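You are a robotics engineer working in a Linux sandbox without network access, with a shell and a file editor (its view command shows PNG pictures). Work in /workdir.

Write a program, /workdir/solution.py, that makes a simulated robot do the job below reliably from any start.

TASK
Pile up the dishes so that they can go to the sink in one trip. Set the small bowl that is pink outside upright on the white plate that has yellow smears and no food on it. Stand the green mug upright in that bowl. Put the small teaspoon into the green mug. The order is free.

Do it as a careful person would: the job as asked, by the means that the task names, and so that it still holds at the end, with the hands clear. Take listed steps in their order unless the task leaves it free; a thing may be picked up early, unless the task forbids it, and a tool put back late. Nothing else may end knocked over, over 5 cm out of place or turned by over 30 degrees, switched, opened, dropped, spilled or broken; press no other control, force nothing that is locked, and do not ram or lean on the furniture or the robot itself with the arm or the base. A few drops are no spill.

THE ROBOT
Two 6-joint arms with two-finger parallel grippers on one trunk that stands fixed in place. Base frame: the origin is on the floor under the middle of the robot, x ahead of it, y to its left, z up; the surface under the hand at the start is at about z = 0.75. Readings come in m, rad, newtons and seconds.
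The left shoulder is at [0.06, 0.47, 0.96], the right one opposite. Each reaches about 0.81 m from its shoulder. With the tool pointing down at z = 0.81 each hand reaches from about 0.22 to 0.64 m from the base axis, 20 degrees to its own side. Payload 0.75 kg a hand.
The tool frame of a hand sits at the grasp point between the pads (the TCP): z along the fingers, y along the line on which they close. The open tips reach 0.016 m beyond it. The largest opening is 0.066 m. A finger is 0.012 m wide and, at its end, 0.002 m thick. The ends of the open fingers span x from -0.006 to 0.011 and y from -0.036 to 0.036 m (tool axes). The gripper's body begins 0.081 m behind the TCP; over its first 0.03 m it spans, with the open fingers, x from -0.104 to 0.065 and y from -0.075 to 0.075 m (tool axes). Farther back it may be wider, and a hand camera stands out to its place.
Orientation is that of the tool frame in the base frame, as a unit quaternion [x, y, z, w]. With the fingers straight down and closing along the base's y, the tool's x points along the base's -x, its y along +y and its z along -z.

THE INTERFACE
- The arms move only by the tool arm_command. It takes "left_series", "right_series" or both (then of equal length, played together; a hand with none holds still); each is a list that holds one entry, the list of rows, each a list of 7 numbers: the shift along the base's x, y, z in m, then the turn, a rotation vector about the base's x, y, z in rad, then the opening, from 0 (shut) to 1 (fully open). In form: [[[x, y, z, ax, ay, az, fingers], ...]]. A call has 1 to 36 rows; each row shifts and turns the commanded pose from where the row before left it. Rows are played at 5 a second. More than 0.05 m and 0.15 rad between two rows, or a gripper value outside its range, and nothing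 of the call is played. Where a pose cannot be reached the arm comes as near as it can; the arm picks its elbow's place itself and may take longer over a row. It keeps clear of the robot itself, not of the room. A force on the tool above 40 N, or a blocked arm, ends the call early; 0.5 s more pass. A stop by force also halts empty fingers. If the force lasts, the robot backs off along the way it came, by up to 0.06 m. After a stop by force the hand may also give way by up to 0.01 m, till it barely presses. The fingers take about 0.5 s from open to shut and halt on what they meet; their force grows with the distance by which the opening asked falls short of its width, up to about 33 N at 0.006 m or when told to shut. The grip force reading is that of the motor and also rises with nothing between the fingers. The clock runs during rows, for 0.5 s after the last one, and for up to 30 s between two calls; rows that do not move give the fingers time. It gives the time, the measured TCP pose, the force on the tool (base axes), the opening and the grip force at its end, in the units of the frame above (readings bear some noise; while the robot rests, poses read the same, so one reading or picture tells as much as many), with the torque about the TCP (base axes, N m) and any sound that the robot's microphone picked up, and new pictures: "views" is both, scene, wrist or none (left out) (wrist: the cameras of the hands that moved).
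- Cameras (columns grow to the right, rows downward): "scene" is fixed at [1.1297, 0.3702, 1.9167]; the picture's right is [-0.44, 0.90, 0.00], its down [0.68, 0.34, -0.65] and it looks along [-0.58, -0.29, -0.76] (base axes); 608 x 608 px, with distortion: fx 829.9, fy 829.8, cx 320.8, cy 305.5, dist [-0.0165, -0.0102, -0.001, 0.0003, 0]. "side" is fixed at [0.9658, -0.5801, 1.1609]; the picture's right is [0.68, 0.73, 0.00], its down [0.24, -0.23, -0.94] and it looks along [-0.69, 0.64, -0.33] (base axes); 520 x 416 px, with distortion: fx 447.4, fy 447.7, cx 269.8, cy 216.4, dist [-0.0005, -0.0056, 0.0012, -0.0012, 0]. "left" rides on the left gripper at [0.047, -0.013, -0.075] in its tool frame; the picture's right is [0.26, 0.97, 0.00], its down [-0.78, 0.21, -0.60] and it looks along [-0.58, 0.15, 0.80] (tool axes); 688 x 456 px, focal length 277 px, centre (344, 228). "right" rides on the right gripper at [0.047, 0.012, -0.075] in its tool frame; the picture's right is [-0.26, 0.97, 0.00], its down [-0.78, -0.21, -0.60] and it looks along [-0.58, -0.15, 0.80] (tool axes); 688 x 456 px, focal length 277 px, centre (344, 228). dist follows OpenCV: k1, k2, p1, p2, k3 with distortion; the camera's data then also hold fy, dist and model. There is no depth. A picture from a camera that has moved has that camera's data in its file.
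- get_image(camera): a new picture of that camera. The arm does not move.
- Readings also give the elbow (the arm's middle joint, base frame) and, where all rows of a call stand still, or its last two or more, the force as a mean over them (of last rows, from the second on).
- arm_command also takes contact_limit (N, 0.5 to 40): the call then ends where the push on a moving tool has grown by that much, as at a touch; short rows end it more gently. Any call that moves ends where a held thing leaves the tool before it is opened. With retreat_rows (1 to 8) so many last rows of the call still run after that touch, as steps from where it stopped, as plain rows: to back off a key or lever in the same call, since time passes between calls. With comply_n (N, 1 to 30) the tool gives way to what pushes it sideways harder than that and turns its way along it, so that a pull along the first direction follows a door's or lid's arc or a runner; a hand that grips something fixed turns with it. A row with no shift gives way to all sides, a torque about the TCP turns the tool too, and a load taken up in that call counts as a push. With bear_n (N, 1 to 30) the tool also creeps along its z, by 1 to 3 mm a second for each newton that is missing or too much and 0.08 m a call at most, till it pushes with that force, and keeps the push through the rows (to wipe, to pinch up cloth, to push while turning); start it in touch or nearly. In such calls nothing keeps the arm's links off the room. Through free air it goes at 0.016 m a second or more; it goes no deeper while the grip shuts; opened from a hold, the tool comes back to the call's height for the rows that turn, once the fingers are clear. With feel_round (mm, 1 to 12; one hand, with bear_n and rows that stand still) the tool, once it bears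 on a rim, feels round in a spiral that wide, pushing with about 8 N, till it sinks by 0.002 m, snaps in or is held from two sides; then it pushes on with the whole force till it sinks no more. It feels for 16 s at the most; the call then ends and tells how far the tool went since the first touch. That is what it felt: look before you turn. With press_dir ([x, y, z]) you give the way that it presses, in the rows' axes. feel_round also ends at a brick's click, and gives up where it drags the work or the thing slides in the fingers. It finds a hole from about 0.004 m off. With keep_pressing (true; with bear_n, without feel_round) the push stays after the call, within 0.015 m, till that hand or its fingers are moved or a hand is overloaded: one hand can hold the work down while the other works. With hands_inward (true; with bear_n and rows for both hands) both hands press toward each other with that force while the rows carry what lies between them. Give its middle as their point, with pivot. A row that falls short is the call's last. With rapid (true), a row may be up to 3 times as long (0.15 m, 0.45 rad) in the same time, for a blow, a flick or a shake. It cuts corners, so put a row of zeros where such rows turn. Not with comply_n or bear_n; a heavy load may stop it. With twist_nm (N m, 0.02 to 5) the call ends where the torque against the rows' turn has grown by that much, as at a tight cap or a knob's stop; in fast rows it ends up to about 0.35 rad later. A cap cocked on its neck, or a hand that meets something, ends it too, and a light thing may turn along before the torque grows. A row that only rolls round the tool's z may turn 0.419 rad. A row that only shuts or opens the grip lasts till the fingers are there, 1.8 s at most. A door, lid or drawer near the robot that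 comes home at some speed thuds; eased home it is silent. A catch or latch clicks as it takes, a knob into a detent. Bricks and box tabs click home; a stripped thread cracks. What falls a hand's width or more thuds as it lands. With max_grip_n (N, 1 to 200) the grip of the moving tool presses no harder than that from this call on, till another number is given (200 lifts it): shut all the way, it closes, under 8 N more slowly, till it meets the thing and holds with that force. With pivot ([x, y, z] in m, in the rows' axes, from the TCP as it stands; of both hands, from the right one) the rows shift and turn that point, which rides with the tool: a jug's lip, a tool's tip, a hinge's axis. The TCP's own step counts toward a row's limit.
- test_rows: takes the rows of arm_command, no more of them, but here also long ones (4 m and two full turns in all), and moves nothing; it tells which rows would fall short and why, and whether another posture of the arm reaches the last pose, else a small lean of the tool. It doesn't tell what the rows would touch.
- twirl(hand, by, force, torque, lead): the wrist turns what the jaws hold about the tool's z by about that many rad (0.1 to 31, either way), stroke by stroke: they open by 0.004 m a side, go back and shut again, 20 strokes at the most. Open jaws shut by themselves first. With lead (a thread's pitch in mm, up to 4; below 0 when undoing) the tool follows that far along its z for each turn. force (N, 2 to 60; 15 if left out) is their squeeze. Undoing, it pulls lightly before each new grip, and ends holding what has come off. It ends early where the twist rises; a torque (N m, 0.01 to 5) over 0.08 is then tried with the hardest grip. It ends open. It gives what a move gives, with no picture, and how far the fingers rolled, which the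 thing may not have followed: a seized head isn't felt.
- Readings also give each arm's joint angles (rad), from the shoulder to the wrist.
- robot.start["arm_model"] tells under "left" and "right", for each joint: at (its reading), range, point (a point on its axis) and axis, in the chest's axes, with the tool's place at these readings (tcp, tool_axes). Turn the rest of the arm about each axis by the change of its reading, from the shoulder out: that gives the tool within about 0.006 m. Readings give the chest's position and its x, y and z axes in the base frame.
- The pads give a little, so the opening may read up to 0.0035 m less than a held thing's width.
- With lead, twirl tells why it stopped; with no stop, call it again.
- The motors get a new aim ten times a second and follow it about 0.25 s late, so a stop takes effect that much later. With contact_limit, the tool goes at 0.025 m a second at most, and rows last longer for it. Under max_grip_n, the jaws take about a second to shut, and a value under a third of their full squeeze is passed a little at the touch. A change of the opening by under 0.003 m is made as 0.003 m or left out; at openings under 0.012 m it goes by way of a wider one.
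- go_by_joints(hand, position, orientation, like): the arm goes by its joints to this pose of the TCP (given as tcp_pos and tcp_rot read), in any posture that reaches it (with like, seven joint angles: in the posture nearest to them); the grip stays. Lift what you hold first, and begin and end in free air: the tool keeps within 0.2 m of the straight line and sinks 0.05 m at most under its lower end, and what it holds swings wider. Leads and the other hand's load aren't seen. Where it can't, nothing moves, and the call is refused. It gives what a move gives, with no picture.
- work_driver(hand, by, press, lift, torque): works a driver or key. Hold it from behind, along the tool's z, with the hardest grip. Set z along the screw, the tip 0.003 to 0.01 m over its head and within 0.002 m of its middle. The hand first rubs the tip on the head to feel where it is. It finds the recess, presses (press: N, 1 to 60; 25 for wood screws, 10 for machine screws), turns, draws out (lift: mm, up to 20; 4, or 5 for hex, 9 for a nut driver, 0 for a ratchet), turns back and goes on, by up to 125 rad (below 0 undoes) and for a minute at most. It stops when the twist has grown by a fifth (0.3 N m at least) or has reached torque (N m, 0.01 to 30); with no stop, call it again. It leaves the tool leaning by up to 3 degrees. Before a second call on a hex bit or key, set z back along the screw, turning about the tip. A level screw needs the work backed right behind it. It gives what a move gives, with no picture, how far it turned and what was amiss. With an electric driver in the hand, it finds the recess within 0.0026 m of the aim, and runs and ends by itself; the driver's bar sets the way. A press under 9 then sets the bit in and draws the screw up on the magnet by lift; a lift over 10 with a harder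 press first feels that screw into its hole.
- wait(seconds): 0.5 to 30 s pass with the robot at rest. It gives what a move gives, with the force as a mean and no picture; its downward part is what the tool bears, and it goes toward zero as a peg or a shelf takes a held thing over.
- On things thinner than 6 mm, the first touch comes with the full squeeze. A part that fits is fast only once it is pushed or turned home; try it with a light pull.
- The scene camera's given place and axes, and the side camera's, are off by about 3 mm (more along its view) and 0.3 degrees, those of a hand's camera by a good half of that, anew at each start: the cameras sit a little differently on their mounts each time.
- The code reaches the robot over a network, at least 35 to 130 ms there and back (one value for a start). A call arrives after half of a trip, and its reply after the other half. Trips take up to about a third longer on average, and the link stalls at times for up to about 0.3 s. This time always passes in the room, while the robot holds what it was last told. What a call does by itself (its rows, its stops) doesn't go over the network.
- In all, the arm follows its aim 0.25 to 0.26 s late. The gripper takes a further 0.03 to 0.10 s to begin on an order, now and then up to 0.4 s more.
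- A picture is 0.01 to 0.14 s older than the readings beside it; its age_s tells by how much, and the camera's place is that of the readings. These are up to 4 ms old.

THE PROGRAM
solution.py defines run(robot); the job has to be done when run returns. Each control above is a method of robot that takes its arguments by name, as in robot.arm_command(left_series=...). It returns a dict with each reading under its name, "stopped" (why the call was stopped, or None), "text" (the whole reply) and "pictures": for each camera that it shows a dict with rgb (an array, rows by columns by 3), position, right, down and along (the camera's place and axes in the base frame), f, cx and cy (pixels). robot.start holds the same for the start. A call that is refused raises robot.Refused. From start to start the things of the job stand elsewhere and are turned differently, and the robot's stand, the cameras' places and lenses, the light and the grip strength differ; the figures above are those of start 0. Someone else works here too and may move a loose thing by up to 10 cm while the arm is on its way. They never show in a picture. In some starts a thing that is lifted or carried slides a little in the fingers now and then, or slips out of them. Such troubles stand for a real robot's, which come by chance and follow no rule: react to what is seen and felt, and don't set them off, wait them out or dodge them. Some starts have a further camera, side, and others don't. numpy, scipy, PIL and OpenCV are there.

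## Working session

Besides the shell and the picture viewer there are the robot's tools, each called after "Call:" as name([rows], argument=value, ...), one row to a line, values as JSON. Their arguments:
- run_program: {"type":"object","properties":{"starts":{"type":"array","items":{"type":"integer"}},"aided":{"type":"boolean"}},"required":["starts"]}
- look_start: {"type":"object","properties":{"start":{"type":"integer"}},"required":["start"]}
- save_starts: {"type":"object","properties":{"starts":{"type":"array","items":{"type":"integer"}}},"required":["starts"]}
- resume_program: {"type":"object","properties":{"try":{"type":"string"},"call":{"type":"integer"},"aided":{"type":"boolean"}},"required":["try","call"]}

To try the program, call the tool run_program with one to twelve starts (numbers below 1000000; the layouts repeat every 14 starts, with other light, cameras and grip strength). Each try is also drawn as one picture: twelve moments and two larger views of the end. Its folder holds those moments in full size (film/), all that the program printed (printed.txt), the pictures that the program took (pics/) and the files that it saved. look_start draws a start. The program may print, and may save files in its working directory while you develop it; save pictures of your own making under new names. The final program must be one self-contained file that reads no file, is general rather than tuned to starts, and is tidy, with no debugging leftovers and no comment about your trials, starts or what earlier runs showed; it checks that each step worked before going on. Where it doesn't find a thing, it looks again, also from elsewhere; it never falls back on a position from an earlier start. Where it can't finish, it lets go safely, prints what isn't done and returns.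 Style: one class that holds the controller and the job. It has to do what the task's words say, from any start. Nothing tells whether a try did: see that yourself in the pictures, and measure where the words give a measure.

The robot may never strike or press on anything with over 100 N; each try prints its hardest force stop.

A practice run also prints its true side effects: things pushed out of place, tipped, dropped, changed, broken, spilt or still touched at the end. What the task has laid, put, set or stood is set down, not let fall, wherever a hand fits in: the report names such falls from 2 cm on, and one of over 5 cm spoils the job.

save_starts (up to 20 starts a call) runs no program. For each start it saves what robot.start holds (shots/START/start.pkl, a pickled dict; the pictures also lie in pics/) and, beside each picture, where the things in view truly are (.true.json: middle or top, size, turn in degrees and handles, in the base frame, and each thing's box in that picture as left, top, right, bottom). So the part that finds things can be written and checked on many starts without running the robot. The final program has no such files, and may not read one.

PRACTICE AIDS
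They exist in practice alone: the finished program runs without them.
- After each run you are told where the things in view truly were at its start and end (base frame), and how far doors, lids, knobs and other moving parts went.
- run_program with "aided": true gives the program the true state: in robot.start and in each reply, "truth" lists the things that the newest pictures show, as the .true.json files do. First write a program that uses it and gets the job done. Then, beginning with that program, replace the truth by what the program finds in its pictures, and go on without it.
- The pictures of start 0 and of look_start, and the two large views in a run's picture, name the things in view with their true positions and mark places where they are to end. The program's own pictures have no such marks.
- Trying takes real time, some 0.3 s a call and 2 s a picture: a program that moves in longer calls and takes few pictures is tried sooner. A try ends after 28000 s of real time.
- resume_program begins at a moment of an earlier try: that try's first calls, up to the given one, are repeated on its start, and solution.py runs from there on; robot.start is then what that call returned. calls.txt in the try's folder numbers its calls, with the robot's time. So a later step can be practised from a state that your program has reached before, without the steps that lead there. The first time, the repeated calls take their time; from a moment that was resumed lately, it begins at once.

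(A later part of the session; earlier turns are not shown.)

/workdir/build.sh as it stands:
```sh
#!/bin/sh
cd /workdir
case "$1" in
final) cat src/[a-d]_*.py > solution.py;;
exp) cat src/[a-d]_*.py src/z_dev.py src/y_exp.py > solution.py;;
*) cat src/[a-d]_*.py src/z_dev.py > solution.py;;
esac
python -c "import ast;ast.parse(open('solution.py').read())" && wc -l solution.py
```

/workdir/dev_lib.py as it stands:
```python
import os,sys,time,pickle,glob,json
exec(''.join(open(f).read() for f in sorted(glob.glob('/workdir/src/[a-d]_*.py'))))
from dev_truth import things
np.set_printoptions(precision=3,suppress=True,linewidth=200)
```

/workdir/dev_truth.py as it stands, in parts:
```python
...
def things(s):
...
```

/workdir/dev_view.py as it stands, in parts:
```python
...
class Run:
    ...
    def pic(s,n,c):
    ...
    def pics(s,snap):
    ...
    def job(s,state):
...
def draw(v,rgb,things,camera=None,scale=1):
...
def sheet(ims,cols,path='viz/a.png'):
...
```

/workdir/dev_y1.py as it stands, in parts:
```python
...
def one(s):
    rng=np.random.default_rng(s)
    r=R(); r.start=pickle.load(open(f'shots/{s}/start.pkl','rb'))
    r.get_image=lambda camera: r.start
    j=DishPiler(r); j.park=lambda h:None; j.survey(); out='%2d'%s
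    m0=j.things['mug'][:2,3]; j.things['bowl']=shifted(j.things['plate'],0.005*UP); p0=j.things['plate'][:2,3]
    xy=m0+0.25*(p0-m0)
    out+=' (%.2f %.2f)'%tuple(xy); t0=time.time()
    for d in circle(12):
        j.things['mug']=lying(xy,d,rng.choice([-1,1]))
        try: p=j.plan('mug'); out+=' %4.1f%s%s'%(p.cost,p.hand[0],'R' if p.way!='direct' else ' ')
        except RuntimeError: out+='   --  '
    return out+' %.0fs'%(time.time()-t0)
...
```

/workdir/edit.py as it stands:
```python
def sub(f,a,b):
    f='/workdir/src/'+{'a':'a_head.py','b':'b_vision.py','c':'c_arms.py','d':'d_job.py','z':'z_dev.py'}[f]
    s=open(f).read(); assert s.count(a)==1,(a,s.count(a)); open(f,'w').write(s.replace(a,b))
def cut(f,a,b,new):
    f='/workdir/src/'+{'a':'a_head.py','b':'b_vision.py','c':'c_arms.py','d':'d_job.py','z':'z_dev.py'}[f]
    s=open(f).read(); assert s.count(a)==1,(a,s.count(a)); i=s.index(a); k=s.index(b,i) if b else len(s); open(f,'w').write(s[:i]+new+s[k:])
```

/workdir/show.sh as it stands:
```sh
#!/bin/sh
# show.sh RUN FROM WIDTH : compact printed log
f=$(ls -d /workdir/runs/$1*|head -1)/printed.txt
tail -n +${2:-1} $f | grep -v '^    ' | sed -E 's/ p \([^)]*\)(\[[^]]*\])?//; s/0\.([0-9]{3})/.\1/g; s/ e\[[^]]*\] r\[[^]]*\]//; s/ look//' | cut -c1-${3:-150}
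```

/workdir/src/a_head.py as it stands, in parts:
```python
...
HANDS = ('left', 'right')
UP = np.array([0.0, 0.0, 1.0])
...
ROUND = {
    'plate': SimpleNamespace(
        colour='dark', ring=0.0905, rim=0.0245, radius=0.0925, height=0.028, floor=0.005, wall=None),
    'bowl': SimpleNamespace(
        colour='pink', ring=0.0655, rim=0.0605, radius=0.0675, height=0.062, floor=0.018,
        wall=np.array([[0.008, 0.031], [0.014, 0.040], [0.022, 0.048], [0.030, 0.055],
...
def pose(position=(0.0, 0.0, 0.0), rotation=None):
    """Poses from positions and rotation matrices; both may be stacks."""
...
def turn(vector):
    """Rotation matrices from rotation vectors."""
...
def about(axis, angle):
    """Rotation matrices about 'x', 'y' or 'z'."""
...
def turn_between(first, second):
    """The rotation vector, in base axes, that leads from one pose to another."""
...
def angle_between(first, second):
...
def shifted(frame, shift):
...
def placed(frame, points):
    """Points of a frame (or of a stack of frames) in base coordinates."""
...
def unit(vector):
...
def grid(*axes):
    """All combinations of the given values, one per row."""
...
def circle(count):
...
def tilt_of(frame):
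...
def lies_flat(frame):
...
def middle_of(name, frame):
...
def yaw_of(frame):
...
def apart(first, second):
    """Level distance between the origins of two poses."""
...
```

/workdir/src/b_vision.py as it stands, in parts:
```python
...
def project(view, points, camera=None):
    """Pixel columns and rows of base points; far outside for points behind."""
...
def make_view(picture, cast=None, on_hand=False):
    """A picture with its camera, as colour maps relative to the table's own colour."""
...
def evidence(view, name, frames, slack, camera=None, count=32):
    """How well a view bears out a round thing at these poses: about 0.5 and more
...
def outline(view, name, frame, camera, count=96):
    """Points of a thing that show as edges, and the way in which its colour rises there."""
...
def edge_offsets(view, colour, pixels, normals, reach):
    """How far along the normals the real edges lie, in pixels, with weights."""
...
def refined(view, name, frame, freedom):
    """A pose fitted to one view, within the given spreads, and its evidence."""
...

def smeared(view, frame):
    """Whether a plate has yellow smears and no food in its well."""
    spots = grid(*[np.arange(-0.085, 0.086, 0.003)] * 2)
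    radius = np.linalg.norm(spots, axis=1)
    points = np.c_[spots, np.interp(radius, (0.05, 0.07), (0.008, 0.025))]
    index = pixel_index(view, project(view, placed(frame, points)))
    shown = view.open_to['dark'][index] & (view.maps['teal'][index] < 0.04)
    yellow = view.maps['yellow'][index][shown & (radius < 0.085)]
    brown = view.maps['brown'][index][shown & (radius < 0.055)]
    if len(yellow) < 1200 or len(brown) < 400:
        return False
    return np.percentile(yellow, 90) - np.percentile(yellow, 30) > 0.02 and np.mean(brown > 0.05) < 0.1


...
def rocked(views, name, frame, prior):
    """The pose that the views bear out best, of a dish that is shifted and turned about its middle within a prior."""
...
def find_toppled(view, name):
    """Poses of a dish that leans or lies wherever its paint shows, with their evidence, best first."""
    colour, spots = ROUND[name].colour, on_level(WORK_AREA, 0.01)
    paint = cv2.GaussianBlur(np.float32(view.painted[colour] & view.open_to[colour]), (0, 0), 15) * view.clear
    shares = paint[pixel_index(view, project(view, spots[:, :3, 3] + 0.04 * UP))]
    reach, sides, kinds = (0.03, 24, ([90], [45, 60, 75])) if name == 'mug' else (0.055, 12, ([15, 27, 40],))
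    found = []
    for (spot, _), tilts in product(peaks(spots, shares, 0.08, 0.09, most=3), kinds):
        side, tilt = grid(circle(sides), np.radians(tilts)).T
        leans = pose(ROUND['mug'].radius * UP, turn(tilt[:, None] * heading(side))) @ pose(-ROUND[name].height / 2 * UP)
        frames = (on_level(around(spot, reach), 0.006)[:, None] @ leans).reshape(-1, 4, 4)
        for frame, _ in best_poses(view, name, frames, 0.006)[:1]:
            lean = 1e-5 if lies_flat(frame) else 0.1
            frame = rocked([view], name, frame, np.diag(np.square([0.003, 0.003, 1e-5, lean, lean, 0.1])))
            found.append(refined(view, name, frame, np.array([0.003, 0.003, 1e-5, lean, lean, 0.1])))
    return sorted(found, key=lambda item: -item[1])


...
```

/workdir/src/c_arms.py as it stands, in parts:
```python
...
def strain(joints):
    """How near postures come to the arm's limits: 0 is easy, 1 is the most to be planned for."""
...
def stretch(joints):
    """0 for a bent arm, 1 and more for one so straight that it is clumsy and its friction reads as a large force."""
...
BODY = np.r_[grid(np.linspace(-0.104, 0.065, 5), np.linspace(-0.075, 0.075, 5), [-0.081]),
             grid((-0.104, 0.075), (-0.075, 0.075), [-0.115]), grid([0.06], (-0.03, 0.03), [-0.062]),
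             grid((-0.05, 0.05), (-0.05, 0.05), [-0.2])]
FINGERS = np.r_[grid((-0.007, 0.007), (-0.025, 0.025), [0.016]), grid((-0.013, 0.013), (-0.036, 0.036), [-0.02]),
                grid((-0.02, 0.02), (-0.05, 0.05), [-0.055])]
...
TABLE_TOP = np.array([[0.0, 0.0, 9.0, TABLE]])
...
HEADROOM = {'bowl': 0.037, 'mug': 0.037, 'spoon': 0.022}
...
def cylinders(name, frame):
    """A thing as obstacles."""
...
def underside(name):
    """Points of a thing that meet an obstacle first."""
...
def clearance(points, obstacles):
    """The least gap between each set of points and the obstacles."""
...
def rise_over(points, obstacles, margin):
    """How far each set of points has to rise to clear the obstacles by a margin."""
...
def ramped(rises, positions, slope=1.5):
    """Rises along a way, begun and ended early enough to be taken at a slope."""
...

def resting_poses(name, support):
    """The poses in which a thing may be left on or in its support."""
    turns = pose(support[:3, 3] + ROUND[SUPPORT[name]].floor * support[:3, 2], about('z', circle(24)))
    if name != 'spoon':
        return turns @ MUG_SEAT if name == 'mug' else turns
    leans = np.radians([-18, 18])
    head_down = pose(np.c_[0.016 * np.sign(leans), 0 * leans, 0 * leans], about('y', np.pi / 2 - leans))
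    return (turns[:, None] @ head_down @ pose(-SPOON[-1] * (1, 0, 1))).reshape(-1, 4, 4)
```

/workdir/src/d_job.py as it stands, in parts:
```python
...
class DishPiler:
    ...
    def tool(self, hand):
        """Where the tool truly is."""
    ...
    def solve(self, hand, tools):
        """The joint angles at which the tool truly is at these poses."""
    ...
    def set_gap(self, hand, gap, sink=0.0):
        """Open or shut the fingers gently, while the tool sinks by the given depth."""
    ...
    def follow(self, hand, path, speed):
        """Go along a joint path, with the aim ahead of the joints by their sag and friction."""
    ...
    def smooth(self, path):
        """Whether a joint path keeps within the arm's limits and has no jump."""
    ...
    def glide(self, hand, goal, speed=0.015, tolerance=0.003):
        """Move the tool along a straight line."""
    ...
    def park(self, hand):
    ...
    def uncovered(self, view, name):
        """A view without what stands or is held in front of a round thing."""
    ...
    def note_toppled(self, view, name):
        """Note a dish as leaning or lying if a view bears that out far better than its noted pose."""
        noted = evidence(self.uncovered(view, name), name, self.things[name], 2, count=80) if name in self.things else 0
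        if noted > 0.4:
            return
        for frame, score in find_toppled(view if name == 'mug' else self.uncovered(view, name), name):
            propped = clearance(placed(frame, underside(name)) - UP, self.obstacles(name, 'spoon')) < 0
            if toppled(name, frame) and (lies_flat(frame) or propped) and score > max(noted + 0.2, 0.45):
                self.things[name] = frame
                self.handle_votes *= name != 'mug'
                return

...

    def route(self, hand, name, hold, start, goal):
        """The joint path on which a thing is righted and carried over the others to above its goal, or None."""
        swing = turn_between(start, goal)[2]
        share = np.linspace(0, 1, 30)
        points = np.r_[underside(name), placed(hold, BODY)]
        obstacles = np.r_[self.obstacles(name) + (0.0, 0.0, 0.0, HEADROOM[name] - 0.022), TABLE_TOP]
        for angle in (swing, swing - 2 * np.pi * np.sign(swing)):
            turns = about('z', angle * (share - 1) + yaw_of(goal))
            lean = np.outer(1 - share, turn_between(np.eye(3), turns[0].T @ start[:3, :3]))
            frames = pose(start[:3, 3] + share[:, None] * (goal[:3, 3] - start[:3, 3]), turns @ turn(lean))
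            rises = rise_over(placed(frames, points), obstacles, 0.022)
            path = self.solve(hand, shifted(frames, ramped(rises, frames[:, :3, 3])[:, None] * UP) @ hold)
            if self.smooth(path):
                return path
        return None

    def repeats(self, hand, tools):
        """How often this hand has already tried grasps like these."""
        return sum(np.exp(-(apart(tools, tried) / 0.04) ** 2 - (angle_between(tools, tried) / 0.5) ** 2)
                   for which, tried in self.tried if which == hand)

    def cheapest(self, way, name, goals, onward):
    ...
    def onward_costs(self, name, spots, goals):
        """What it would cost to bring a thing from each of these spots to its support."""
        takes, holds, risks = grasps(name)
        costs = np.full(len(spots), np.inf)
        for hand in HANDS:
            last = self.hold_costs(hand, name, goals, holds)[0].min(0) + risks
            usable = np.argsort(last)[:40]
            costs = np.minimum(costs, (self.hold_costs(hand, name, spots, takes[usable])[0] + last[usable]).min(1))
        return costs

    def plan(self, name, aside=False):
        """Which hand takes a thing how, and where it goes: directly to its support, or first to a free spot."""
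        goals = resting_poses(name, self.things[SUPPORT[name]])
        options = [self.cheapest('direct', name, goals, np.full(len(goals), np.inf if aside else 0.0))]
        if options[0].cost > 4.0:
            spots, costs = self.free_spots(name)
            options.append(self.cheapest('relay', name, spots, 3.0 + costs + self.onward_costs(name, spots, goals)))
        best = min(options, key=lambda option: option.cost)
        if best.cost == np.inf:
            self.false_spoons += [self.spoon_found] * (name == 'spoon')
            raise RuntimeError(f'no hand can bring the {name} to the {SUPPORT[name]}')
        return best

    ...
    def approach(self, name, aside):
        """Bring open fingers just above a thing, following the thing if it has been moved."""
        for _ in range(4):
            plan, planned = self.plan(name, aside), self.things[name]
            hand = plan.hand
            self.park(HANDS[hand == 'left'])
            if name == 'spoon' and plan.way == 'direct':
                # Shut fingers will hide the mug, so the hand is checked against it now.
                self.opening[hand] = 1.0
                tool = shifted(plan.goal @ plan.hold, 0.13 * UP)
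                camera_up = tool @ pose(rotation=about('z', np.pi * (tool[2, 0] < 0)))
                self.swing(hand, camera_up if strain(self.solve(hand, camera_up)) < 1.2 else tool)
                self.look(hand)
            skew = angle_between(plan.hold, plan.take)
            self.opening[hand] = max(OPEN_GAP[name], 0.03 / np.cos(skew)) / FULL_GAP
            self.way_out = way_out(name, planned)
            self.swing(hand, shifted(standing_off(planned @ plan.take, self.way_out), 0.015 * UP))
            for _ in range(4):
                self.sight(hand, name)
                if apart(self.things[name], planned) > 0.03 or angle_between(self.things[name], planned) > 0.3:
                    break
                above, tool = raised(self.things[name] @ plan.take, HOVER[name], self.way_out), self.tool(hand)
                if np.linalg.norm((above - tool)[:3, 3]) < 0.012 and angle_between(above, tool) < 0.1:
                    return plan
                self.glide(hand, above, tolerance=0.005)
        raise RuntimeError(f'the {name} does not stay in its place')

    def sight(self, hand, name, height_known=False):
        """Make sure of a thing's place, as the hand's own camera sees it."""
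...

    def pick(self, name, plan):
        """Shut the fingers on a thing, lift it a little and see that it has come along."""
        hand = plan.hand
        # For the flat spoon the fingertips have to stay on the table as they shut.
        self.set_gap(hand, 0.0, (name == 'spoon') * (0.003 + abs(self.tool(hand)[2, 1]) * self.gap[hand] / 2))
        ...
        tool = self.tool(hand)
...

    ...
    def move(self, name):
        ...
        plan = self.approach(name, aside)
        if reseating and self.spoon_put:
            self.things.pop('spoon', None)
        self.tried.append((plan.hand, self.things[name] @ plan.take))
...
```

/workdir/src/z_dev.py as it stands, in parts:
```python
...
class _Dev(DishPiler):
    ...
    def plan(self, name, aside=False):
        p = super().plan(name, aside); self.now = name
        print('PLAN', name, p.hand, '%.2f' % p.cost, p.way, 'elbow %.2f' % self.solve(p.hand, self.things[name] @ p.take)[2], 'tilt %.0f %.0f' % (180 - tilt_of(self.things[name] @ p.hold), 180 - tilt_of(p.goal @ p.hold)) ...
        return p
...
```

```bash
cd /workdir && cat > /tmp/e6.py <<'E'
from edit import *
sub('b',"def smeared(view",'''def merit(view, name, frame):
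    """A pose's evidence plus the share of its outline that shows as an edge."""
    points, normals = outline(view, name, frame, view.camera)
    offsets, weights = edge_offsets(view, ROUND[name].colour, project(view, placed(frame, points)), normals, 3)
    return evidence(view, name, frame, 2, count=80) + np.mean(weights * (np.abs(offsets) < 1.5))


def smeared(view''')
sub('b',"wherever its paint shows, with their evidence, best first","wherever its paint shows, with their merit, best first")
sub('b',"""            found.append(refined(view, name, frame, np.array([0.003, 0.003, 1e-5, lean, lean, 0.1])))
""","""            frame = refined(view, name, frame, spreads)[0]
            found.append((frame, merit(view, name, frame)))
""")
sub('b',"""            lean = 1e-5 if lies_flat(frame) else 0.1
            frame = rocked([view], name, frame, np.diag(np.square([0.003, 0.003, 1e-5, lean, lean, 0.1])))
""","""            spreads = np.array([0.003, 0.003, 1e-5, *[1e-5 if lies_flat(frame) else 0.1] * 2, 0.1])
            frame = rocked([view], name, frame, np.diag(spreads ** 2))
""")
sub('d',"""        noted = evidence(self.uncovered(view, name), name, self.things[name], 2, count=80) if name in self.things else 0
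        if noted > 0.4:
""","""        noted = merit(self.uncovered(view, name), name, self.things[name]) if name in self.things else 0.0
        if noted > 0.85:
""")
sub('d',"score > max(noted + 0.2, 0.45)","score > max(noted + 0.3, 0.8)")
# low carry
cut('d',"    def route(self","    def repeats",'''    def route(self, hand, name, hold, start, goal):
        """The joint path on which a thing is righted and carried to above its goal, or None.
        It stays low wherever it need not pass over another thing."""
        swing = turn_between(start, goal)[2]
        share = np.linspace(0, 1, 30)
        way = start[:3, 3] + share[:, None] * (goal[:3, 3] - start[:3, 3])
        way[1:-1, 2] = way[:, 2].min()
        points = np.r_[underside(name), placed(hold, BODY)]
        obstacles = np.r_[self.obstacles(name) + (0.0, 0.0, 0.0, HEADROOM[name] - 0.022), TABLE_TOP]
        for angle in (swing, swing - 2 * np.pi * np.sign(swing)):
            turns = about('z', angle * (share - 1) + yaw_of(goal))
            leans = turn(np.outer(1 - share, turn_between(np.eye(3), turns[0].T @ start[:3, :3])))
            frames = pose(way, turns @ leans)
            heights = way[:, 2] + rise_over(placed(frames, points), obstacles, 0.022)
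            frames[:, 2, 3] = ramped(heights, way[:, :2])
            path = self.solve(hand, frames @ hold)
            if self.smooth(path):
                return path
        return None

''')
# push
sub('c',"def resting_poses(",'''def pushes(frame):
    """Ways to swing the lying mug round by pushing one end toward the handle's side, to which it cannot roll.
    For each, the motion of the fingertips and of the mug, step by step."""
    end, angle = grid((-1.0, 1.0), (0.6, 1.1, 1.6)).T
    middle, along, across = middle_of('mug', frame)[:3, 3], end[:, None] * frame[:3, 2], unit(frame[:3, 0] * (1, 1, 0))
    pivots = pose(middle - 0.045 * along)[:, None]
    sense, angles = np.cross(along, across)[:, 2:], np.linspace(-0.28, angle, 12, axis=1)
    tips, mugs = (pivots @ pose(rotation=about('z', sense * turns)) @ np.linalg.inv(pivots)
                  for turns in (angles, angles.clip(0)))
    return tips @ pose(middle + 0.03 * along - 0.047 * across - 0.014 * UP)[:, None], mugs


def resting_poses(''')
sub('d',"""            usable = np.argsort(last)[:40]
""","""            usable = np.argsort(last)[:max(40, 4000 // len(spots))]
""")
sub('d',"""    def plan(self, name, aside=False):""",'''    def cheapest_push(self, goals):
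        """The hand and tool path with which the lying mug is best pushed round to where it is easier to take."""
        frame, others = self.things['mug'], self.obstacles('mug')
        tips, moves = pushes(frame)
        mugs = moves @ frame
        onward = np.minimum(self.onward_costs('mug', mugs[:, -1], goals), 14 + 4 * mugs[:, -1, 0, 2])
        swept = clearance(placed(mugs, underside('mug')) - UP, others)
        onward[swept.min(1) < np.minimum(swept[:, 0] - 0.002, 0.015)] = np.inf
        side, lean, spin = grid(circle(12), (0.1, 0.35, 0.6, 0.85), circle(4)).T
        turns = about('z', side) @ about('y', np.pi + lean) @ about('z', spin)
        tools = pose(tips[..., :3, 3], turns[:, None, None]) @ pose(-0.016 * UP)
        body = placed(tools, BODY)
        room = np.min([clearance(body, np.r_[others, TABLE_TOP]), clearance(placed(tools, FINGERS), others) + 0.008,
                       clearance(placed(np.linalg.inv(moves), body), cylinders('mug', frame))], (0, -1))
        # The fingers must not lean over the mug, or they would press on it.
        clear = (room > 0.015) & ((tools[..., :2, 2] * unit(mugs[..., :2, 0])).sum(-1).min(-1) > -0.3)
        options = []
        for hand in HANDS:
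            joints = self.solve(hand, np.concatenate([shifted(tools[:, :, :1], 0.075 * UP), tools], 2))
            strains = strain(joints).max(-1)
            usable = clear & (strains < 1) & (np.abs(np.diff(joints, axis=2)).max((-2, -1)) < 0.5)
            costs = np.where(usable, 1.5 * strains ** 2 + 5 * stretch(joints).max(-1) ** 2 + onward, np.inf)
            best = np.unravel_index(costs.argmin(), costs.shape)
            options.append(SimpleNamespace(way='push', cost=5.0 + costs[best], hand=hand, tools=tools[best]))
        return min(options, key=lambda option: option.cost)

    def plan(self, name, aside=False):''')
sub('d',"""        best = min(options, key=lambda option: option.cost)
        if best.cost == np.inf:
""","""        if name == 'mug' and lies_flat(self.things[name]):
            options.append(self.cheapest_push(goals))
        best = min(options, key=lambda option: option.cost)
        if best.cost == np.inf:
""")
sub('d',"""            self.park(HANDS[hand == 'left'])
            if name == 'spoon' and plan.way""","""            self.park(HANDS[hand == 'left'])
            if plan.way == 'push':
                return plan
            if name == 'spoon' and plan.way""")
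sub('d',"""    def pick(self, name, plan):""",'''    def push(self, plan):
        """Swing the lying mug round with shut fingers."""
        hand, planned = plan.hand, self.things['mug']
        self.way_out, self.opening[hand] = UP, 0.5
        self.swing(hand, shifted(plan.tools[0], 0.075 * UP))
        self.sight(hand, 'mug')
        if apart(self.things['mug'], planned) > 0.015 or angle_between(self.things['mug'], planned) > 0.3:
            raise RuntimeError('the mug does not lie as it seemed to')
        tools = shifted(plan.tools, (self.things['mug'] - planned)[:3, 3])
        self.set_gap(hand, 0.0)
        self.glide(hand, tools[0])
        self.follow(hand, self.solve(hand, tools[[*range(len(tools)), -2, -3]]), 0.01)
        self.glide(hand, shifted(self.tool(hand), 0.075 * UP), tolerance=0.02)

    def pick(self, name, plan):''')
sub('d',"""        if reseating and self.spoon_put:
""","""        if plan.way == 'push':
            return self.push(plan)
        if reseating and self.spoon_put:
""")
sub('z',"""        print('PLAN', name, p.hand""","""        if p.way == 'push': print('PLAN push', p.hand, '%.2f' % p.cost, p.tools[0, :3, 3], p.tools[-1, :3, 3], p.tools[0, :3, 2]); return p
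        print('PLAN', name, p.hand""")
E
PYTHONPATH=/workdir python /tmp/e6.py; ./build.sh; sed -i "s/'R' if p.way!='direct' else ' '/{'direct':' ','relay':'R','push':'P'}[p.way]/" dev_y1.py; python dev_y1.py 0 1 2 3 4 5 6 7 8 9 10 11 12 13; python dev_y2.py 054 057;  python dev_plan5.py 0 1 2 3 4 5 6 7 8 9 10 11 12 13
```

```text
1953 solution.py
0.023915687547000852
 0 (0.46 0.00)  9.2rP 15.3rP  8.2lR  5.5l   5.9l   8.4rP  8.4rP  9.2rP  7.1r   4.8r   5.8r   8.3rP 14s
 1 (0.55 -0.08) 25.7lP 21.6rP 23.4rP 22.6lR  9.1lR  5.4r   7.8r  10.0rP  6.6r   5.4r  10.2rP 27.1lP 10s
 2 (0.43 -0.02)  8.6rP 13.3rP  7.8lR  8.0lR  8.4rP  6.1r   5.7r   7.3r   9.3rP  5.4r   4.1r   8.6rP 12s
 3 (0.49 0.09) 19.0lP  9.0lP  8.5lR  8.1lR  8.7lR  8.5lR  6.9r   4.4r   6.0r   8.6r  22.1lP  8.7lP 12s
 4 (0.52 0.09) 20.7lP 25.6lR 10.2l   4.1l   4.7l   7.9l   6.3l  23.0lR  7.5r  10.2lP 22.4lP 15.1lP 11s
 5 (0.42 0.03)   --   11.8lR  9.1lR  8.2l   9.1lR  8.4lR  4.8r  10.0r  19.3lP   --   21.1lP   --   12s
 6 (0.56 0.09) 22.3lP 23.9rP  9.9lR  5.2l   4.6l   6.8l   3.4l   4.4l   7.5r   9.6lP 22.9lP 16.9lP 12s
 7 (0.46 0.06) 10.0lP 13.1lR  7.7lR  6.1l   8.1l   8.2lR  4.2r   4.0r   4.9r   3.8r   8.0r   8.3lP 10s
 8 (0.58 -0.11) 20.9rP 16.9rP 16.8rP   --    9.0rP  3.5r   3.6r   6.3r   5.2r   3.9r  10.6r    --   10s
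 9 (0.51 -0.06) 22.3lP 16.1rP 18.8lR  7.0lR  8.0lR  5.1r   5.3r   8.8rP  5.4r   4.3r   4.8r   9.1rP 11s
10 (0.47 -0.24) 20.8rP   --   17.9rP  7.7r   3.6r   6.2r  15.7rP  8.6rP 10.4r   5.2r   3.8r  11.6r  10s
11 (0.57 0.05) 21.0lP 11.5lP 15.7lR  8.5lR  7.4l   7.4l   7.0r   3.9r   6.9r  29.1rR 23.3lP 19.9lP 13s
12 (0.46 -0.05)  8.4rP  8.1rP 10.0lR  4.8l   8.4l   8.2rP  8.3rP  9.4rP  6.9r   3.9r   4.9r  13.5rR 12s
13 (0.53 0.07)   --   26.7lR 10.9lR  5.2l   7.8lR  8.3l   6.9l   8.0r   5.3r   6.5r   8.9lP  9.4lP 12s

054 0 | t90 d59 v0.89/0.10 | t90 d60 v2.43/0.14 | t90 d61 v3.43/0.00 | t90 d61 v4.31/0.00
057 0 | t90 d46 v0.73/0.45 | t90 d46 v2.12/1.03 | t90 d45 v2.52/1.47 | t90 d45 v3.00/2.03
 0 | 0.6 1.7 8.7R 1.3 | b(0.38 0.21) 0.1 1.7 8.7R 1.3 | p(0.28 -0.02) 0.6 1.7 8.4R 1.1 | p(0.27 -0.06) 0.8 1.7 8.6R 1.2
 1 | 0.1 3.2 0.9 | b(0.26 0.17) 0.4 3.2 0.9 | p(0.30 -0.19) 0.1 3.3 0.9 | p(0.32 -0.15) 0.1 3.3 0.8
 2 | 0.1 1.9 6.6R 1.2 | b(0.31 0.07) 0.1 1.9 6.6R 1.2 | p(0.28 -0.22) 0.1 1.9 6.3R 1.0 | p(0.28 -0.18) 0.1 1.9 6.0R 1.1
 3 | 0.3 3.6 7.6R 2.7 | b(0.26 0.22) 0.4 3.6 7.6R 2.7 | p(0.32 -0.18) 1.1 5.2R 1.2 6.9R 3.2 | p(0.34 -0.08) 0.1 1.8 6.3R 3.0
 4 | 0.0 1.6 5.7R 1.2 | b(0.37 0.17) 0.0 1.6 5.7R 1.2 | p(0.33 -0.06) 0.0 1.6 5.1R 2.4 | p(0.29 -0.04) 0.0 1.6 4.6R 2.0
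 5 | 1.9 1.9 2.2 | b(0.32 0.19) 1.2 1.9 2.2 | p(0.33 -0.12) 2.3 1.7 0.8 | p(0.35 -0.06) 3.1 1.6 1.1
 6 | 0.0 2.7 6.6R 2.4 | b(0.28 0.23) 0.0 2.7 6.6R 2.4 | p(0.29 -0.01) 0.0 2.7 6.6R 2.4 | p(0.27 -0.04) 0.0 3.4 5.3R 1.0
 7 | 0.1 1.7 2.8 | b(0.26 0.15) 0.1 1.7 2.8 | p(0.27 -0.15) 0.5 2.3 2.3 | p(0.27 -0.15) 0.5 2.4 2.3
 8 | 0.4 5.9 5.9R 1.3 | b(0.26 0.12) 0.2 5.9 5.9R 1.3 | p(0.29 -0.20) 0.4 6.0 5.7R 1.4 | p(0.32 -0.18) 0.4 5.9 5.7R 1.6
 9 | 1.6 2.7 1.5 | b(0.30 0.15) 0.3 2.7 1.5 | p(0.28 -0.13) 0.1 2.8 1.1 | p(0.28 -0.18) 1.6 2.8 1.6
10 | 0.0 1.1 1.5 | b(0.25 -0.07) 0.0 1.1 1.5 | p(0.31 -0.34) 0.0 1.1 1.5 | p(0.30 -0.31) 0.0 1.1 1.5
11 | 0.0 4.2 1.2 | b(0.38 0.19) 0.0 4.2 1.2 | p(0.28 -0.11) 0.0 4.1 1.2 | p(0.28 -0.07) 0.0 4.2 1.2
12 | 0.4 1.7 2.9 | b(0.35 0.22) 0.1 1.7 2.9 | p(0.29 -0.07) 0.4 1.7 2.9 | p(0.29 -0.07) 0.4 1.7 2.9
13 | 0.1 1.7 4.5R 1.6 | b(0.28 0.15) 0.0 1.7 4.5R 1.6 | p(0.30 -0.10) 0.1 1.7 4.3R 1.3 | p(0.28 0.01) 0.1 1.7 4.8R 1.4
```

Call:
resume_program(try="038_start132", call=54, aided=true)

```text
start 132: the program ran to its end; ended at 383 s after 194 calls; force stops 0; side effects: none; picture: runs/059_start132/film.png
truly, at the start (base frame, m): small bowl middle [0.33, 0.241, 0.781], turned 34.0 degrees; curry plate middle [0.288, -0.006, 0.764], turned -61.0 degrees; mug middle [0.659, 0.148, 0.797], turned 59.0 degrees; teaspoon middle [0.577, -0.072, 0.757], turned -107.0 degrees; toothpick holder middle [0.279, -0.211, 0.764], turned -46.0 degrees; holder cap middle [0.254, -0.234, 0.764], turned -49.0 degrees; tumbler middle [0.53, 0.445, 0.796], turned -90.0 degrees; bread crumb middle [0.61, 0.3, 0.752], turned -90.0 degrees; jug lid middle [0.482, -0.452, 0.97], turned 28.0 degrees; mug middle [0.665, 0.425, 0.797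], turned 110.0 degrees; chicken scrap middle [0.63, -0.282, 0.765], turned -117.0 degrees
truly, at the end (base frame, m): small bowl middle [0.285, -0.008, 0.786], turned 15.0 degrees; curry plate middle [0.288, -0.006, 0.764], turned -61.0 degrees; mug middle [0.294, -0.011, 0.821], turned -23.0 degrees; teaspoon middle [0.267, 0.008, 0.84], turned -78.0 degrees; jug lid middle [0.482, -0.452, 0.97], turned 28.0 degrees; water jug middle [0.46, -0.464, 0.859], turned 28.0 degrees; jug lid middle [0.551, -0.62, 0.997], turned 2.0 degrees; yoghurt plate middle [0.296, -0.555, 0.764], turned -15.0 degrees; holder cap middle [0.254, -0.234, 0.764], turned -49.0 degrees; water jug middle [0.529, -0.621, 0.869], turned 2.0 degrees; tumbler middle [0.53, 0.445, 0.796], turned -90.0 degrees; toothpick holder middle [0.279, -0.211, 0.764], turned -46.0 degrees
                                                                                                                                                                                                                                                                                                                                                                                                                                                                                                                                                                                                                                                                                                                                                                                                                                                                                                                                                                                                                                                                                                                                                                                                                                                                                                                                                                                                                                                                                                                                                                                           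                                                                                                                                                                                                                                                                                                                                                                                                                                                                                                                                                                                                                                                                                                                                                                                                                                                                                                                               
TILTS {'b': 0, 'p': 0, 'm': 4, 's': 63}
END calls 194 clock 382.9 cpu 27
```

Call:
resume_program(try="038_start136", call=62, aided=true)

```text
start 136: the program ran to its end; ended at 337 s after 119 calls; force stops 0; side effects: shelf mug tipped; shelf mug was dropped, not set down; picture: runs/060_start136/film.png
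truly, at the start (base frame, m): small bowl middle [0.278, -0.033, 0.781], turned 32.0 degrees; curry plate middle [0.342, -0.304, 0.764], turned 53.0 degrees; mug middle [0.524, -0.231, 0.797], turned -90.0 degrees; teaspoon middle [0.616, -0.245, 0.757], turned 98.0 degrees; tumbler middle [0.53, 0.145, 0.796], turned -90.0 degrees; toothpick holder middle [0.279, -0.511, 0.764], turned -46.0 degrees; bread crumb middle [0.598, -0.003, 0.752], turned 60.0 degrees; bread crumb middle [0.61, 0.0, 0.752], turned -90.0 degrees; holder cap middle [0.255, -0.534, 0.764], turned -49.0 degrees; bread crumb middle [0.614, -0.013, 0.752], turned -40.0 degrees; bread crumb middle [0.617, 0.011, 0.752], turned 10.0 degrees
truly, at the end (base frame, m): small bowl middle [0.343, -0.301, 0.786], turned 0.0 degrees; curry plate middle [0.342, -0.304, 0.764], turned 53.0 degrees; mug middle [0.669, -0.151, 0.782], turned 53.0 degrees; teaspoon middle [0.737, -0.123, 0.757], turned 160.0 degrees; toothpick holder middle [0.279, -0.511, 0.764], turned -46.0 degrees; holder cap middle [0.255, -0.534, 0.764], turned -49.0 degrees; jug lid middle [0.482, -0.752, 0.97], turned 28.0 degrees; water jug middle [0.46, -0.764, 0.859], turned 28.0 degrees
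                                                                                                                                                                                                                                                                                                                                                                                                                                                                                                                                                                                                                                                                                                                                                                                                                                                                                                                                                                                                                                                                                                                                                                                                                                                                                                                                                                                                                                                                                                                                                                                                                                                                                                                                                                                                                                                                                                                                                                                                                                                                                                                                                                                                                                                                                                                                                                                                                                                                                                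                         
TILTS {'b': 0, 'p': 0, 'm': 89, 's': 13}
END calls 119 clock 336.8 cpu 24
```

```bash
cd /workdir && ./show.sh 059 1 130 | head -44; echo; ./show.sh 060 1 130 | head -44
```

```text
1 84s SURVEY b (.271 -.019 .755 t0)[2 -2 0 T0] m (.421 .145 .789 t90)[3 -6 -0 T89] s (.578 -.075 .750 t0)[1 -3 0 T0]
UNDONE ['bowl', 'mug', 'spoon']
4 90s l S:bmp W: g.0659 
PLAN push left 7.96 [.453 .213 .791] [.469 .071 .791] [-0.    -0.1   -.995]
7 95s l S:bmp W: g.0328 m (.420 .145 .789 t90)[3 -6 -0 T89]
15 118s SURVEY b (.272 -.019 .755 t0)[3 -2 0 T0] m (.490 .036 .789 t90)[2 -3 -0 T89] s (.579 -.075 .750 t0)[2 -3 0 T0]
UNDONE ['bowl', 'mug', 'spoon']
18 124s l S:bmp W: g.0659 m (.489 .036 .789 t90)[2 -2 -0 T89]
PLAN mug left 7.45 relay elbow 1.03 tilt 50 40 
22 136s l S:bmp W: g.0418 m (.492 .034 .789 t90)[4 -3 -0 T89]
25 138s l S:bmp W: g.0418 m (.493 .034 .789 t90)[4 -3 -0 T89]
29 142s l S:bmp W: g.0418 m (.493 .033 .789 t90)[4 -4 -0 T89]
34 147s l S:bmp W: g.0058 m* (.492 .034 .803 t85)[4 -2 0 T87]
35 SLIDE mug [ 9. -1. 16.] g.0058 T5 z.828
38 156s l S:bmp W: g.0058 m* (.520 .199 .775 t2)[-3 -17 5 T5]
41 157s l S:bmp W: g.0058 m* (.526 .201 .770 t3)[-1 -17 4 T6]
46 land [9.  5.5 5.1 4.4 4.7]
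50 174s SURVEY b (.271 -.019 .755 t0)[2 -2 0 T0] m (.519 .216 .750 t0)[4 -3 0 T0] s (.578 -.075 .750 t0)[1 -3 0 T0]
UNDONE ['bowl', 'mug', 'spoon']
PLAN bowl left 0.00 direct elbow 1.22 tilt 20 20 
53 179s l S:bmp W: g.0500 b (.272 -.019 .755 t0)[3 -2 -0 T0]
56 182s l S:bmp W: g.0500 b (.272 -.019 .755 t0)[3 -2 -0 T0]
60 186s l S:bmp W: g.0500 b (.272 -.019 .755 t0)[3 -2 0 T0]
64 190s l S:bmp W: g.0104 b* (.269 -.013 .764 t4)[6 -3 -7 T0]
68 196s l S:bmp W: g.0104 b* (.290 -.009 .821 t1)[5 -2 -5 T4]
71 198s l S:bmp W: g.0104 b* (.288 -.007 .777 t1)[4 -1 -3 T3]
75 land [10.7  7.2  3.7 -0.9]
79 213s SURVEY b (.288 -.010 .755 t0)[3 -2 0 T0] m (.519 .216 .750 t0)[4 -3 0 T0] s (.578 -.075 .750 t0)[1 -3 0 T0]
UNDONE ['mug', 'spoon']
PLAN mug left 1.11 direct elbow 1.19 tilt 0 0 
82 218s l S:bmp W: g.0414 m (.519 .216 .750 t0)[4 -3 1 T0]
85 221s l S:bmp W: g.0414 m (.519 .216 .750 t0)[4 -3 0 T0]
89 224s l S:bmp W: g.0414 m (.519 .216 .750 t0)[4 -2 0 T0]
94 230s l S:bmp W: g.0050 m* (.511 .218 .775 t0)[5 -5 -0 T1]
98 238s l S:bmp W: g.0050 m* (.279 -.001 .862 t2)[3 -4 3 T2]
101 241s l S:bmp W: g.0050 m* (.279 -.004 .794 t1)[3 -5 2 T3]
107 land [9.7 6.1 3.2 2.3 1.5 1.4]
111 258s SURVEY b (.287 -.009 .755 t0)[2 -1 0 T0] m (.277 -.007 .774 t2)[0 -6 0 T4] s (.578 -.075 .750 t0)[1 -3 0 T0]
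UNDONE ['spoon']
PLAN spoon right 5.55 relay elbow 0.97 tilt 36 36 along -33 skew -15
113 266s sight z.841 s (.567 -.079 .746 t1)[-10 -7 -4 T0]
115 268s sight z.790 s (.569 -.072 .740 t3)[-7 -0 -10 T0]
123 land [18.3 16.9 14.7 10.1  5.3  5.2  4.9  4.9]
124 277s sight z.766 s (.567 -.071 .748 t8)[-9 1 -2 T0]

1 92s SURVEY b (.350 -.303 .755 t0)[7 -2 0 T0] m (.542 -.222 .789 t90)[8 -0 -2 T89]
UNDONE ['mug', 'spoon']
4 101s r S:bmp W: g.0659 
PLAN push right 8.11 [ 0.5   -.158  0.79 ] [ .626 -.225  0.79 ] [ .343 -0.    -.939]
7 107s r S:bmp W: g.0331 m (.541 -.222 .789 t90)[8 -1 -0 T89]
15 129s SURVEY b (.350 -.303 .755 t0)[7 -2 0 T0] m (.624 -.134 .789 t90)[6 2 -1 T89]
UNDONE ['mug', 'spoon']
18 137s r S:mp W: g.0659 m (.674 -.216 .789 t90)[8 1 -1 T89]
PLAN push right 8.56 [ .594 -.232  .786] [ .669 -.222  .786] [ .376  .651 -0.66 ]
22 148s r S:bmp W: g.0331 m (.674 -.216 .789 t90)[7 1 -1 T89]
28 166s SURVEY b (.350 -.303 .755 t0)[7 -2 0 T0] m (.635 -.199 .750 t0)[-34 -29 16 T89]
UNDONE ['mug', 'spoon']
PLAN mug right 1.60 direct elbow 1.08 tilt 20 20 
31 172s r S:p W: g.0422 m (.635 -.199 .750 t0)[-34 -29 16 T89]
Trouble: the mug is not where it was
36 182s SURVEY b (.350 -.303 .755 t0)[7 -2 0 T0] m (.624 -.191 .750 t0)[-40 -22 16 T89]
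UNDONE ['mug', 'spoon']
PLAN mug right 1.59 direct elbow 1.10 tilt 20 20 
39 187s r S:p W: g.0422 m (.624 -.191 .750 t0)[-40 -22 16 T89]
Trouble: the mug is not where it was
44 198s SURVEY b (.350 -.303 .755 t0)[7 -2 0 T0] m (.635 -.198 .750 t0)[-35 -28 16 T89]
UNDONE ['mug', 'spoon']
PLAN mug right 1.63 direct elbow 1.09 tilt 20 20 
47 204s r S:p W: g.0420 m (.635 -.198 .750 t0)[-35 -28 16 T89]
Trouble: the mug is not where it was
52 214s SURVEY b (.350 -.303 .755 t0)[7 -2 0 T0] m (.629 -.195 .750 t0)[-37 -25 16 T89]
UNDONE ['mug', 'spoon']
PLAN mug right 1.62 direct elbow 1.11 tilt 20 20 
55 220s r S:p W: g.0418 m (.629 -.195 .750 t0)[-37 -25 16 T89]
Trouble: the mug is not where it was
60 230s SURVEY b (.350 -.303 .755 t0)[7 -2 0 T0] m (.620 -.188 .750 t0)[-43 -19 16 T89]
UNDONE ['mug', 'spoon']
PLAN mug right 1.60 direct elbow 1.07 tilt 20 20 
63 235s r S:bp W: g.0418 m (.620 -.188 .750 t0)[-43 -19 16 T89]
Trouble: the mug is not where it was
68 245s SURVEY b (.350 -.303 .755 t0)[7 -2 0 T0] m (.626 -.192 .750 t0)[-36 -23 16 T89]
UNDONE ['mug', 'spoon']
PLAN mug right 1.60 direct elbow 1.11 tilt 20 20 
71 251s r S:bp W: g.0416 m (.626 -.192 .750 t0)[-36 -23 16 T89]
Trouble: the mug is not where it was
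76 262s SURVEY b (.350 -.303 .755 t0)[7 -2 0 T0] m (.635 -.198 .750 t0)[-35 -28 16 T89]
UNDONE ['mug', 'spoon']
PLAN mug right 1.63 direct elbow 1.08 tilt 20 20 
79 267s r S:bp W: g.0416 m (.635 -.198 .750 t0)[-35 -28 16 T89]
```

```bash
cd /workdir && python - <<'E'
from dev_view import *
R=Run('060'); ims=[]
for s in [x for x in R.looks if x[0]=='survey'][:4]:
    P=R.pics(s) if s[2] else {'scene':R.pic(1,'scene')}
    j=R.job(s[4]); v=make_view(P['scene'],j.casts.get('scene')); f=find_toppled(v,'mug')
    print(s[2],'noted %.2f'%merit(v,'mug',j.things['mug']),[('%.2f'%sc,round(tilt_of(fr)),middle_of('mug',fr)[:3,3]) for fr,sc in f], j.things['mug'][:3,2], j.things['mug'][:3,0])
    for th in ({'mug':j.things['mug']},{'mug':[x for x in f if lies_flat(x[0])][0][0]}):
        im=draw(v,P['scene']['rgb'],th,scale=2); c=project(v,np.array([[0.62,-0.17,0.78]]))[0]*2
        ims.append(np.clip(1.3*cv2.getRectSubPix(im,(380,380),tuple(map(float,c))),0,255).astype(np.uint8))
sheet(ims,4)
E
```

```text
0 noted 1.29 [('1.33', 87, array([ 0.568, -0.181,  0.787])), ('1.28', 90, array([ 0.568, -0.183,  0.789])), ('0.40', 51, array([ 0.616, -0.208,  0.789]))] [ 0.561  0.828 -0.   ] [ 0.75  -0.508 -0.423]
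14 noted 1.05 [('1.05', 90, array([ 0.649, -0.176,  0.789])), ('0.65', 75, array([ 0.659, -0.184,  0.789]))] [ 0.515 -0.857 -0.   ] [ 0.777  0.467 -0.423]
27 noted 0.25 [('0.70', 78, array([ 0.658, -0.16 ,  0.788])), ('0.45', 90, array([ 0.669, -0.16 ,  0.789]))] [-0. -0.  1.] [-0.018  1.     0.   ]
35 noted 0.27 [('0.68', 77, array([ 0.658, -0.16 ,  0.788])), ('0.43', 90, array([ 0.666, -0.159,  0.789]))] [-0. -0.  1.] [0.242 0.97  0.   ]
```

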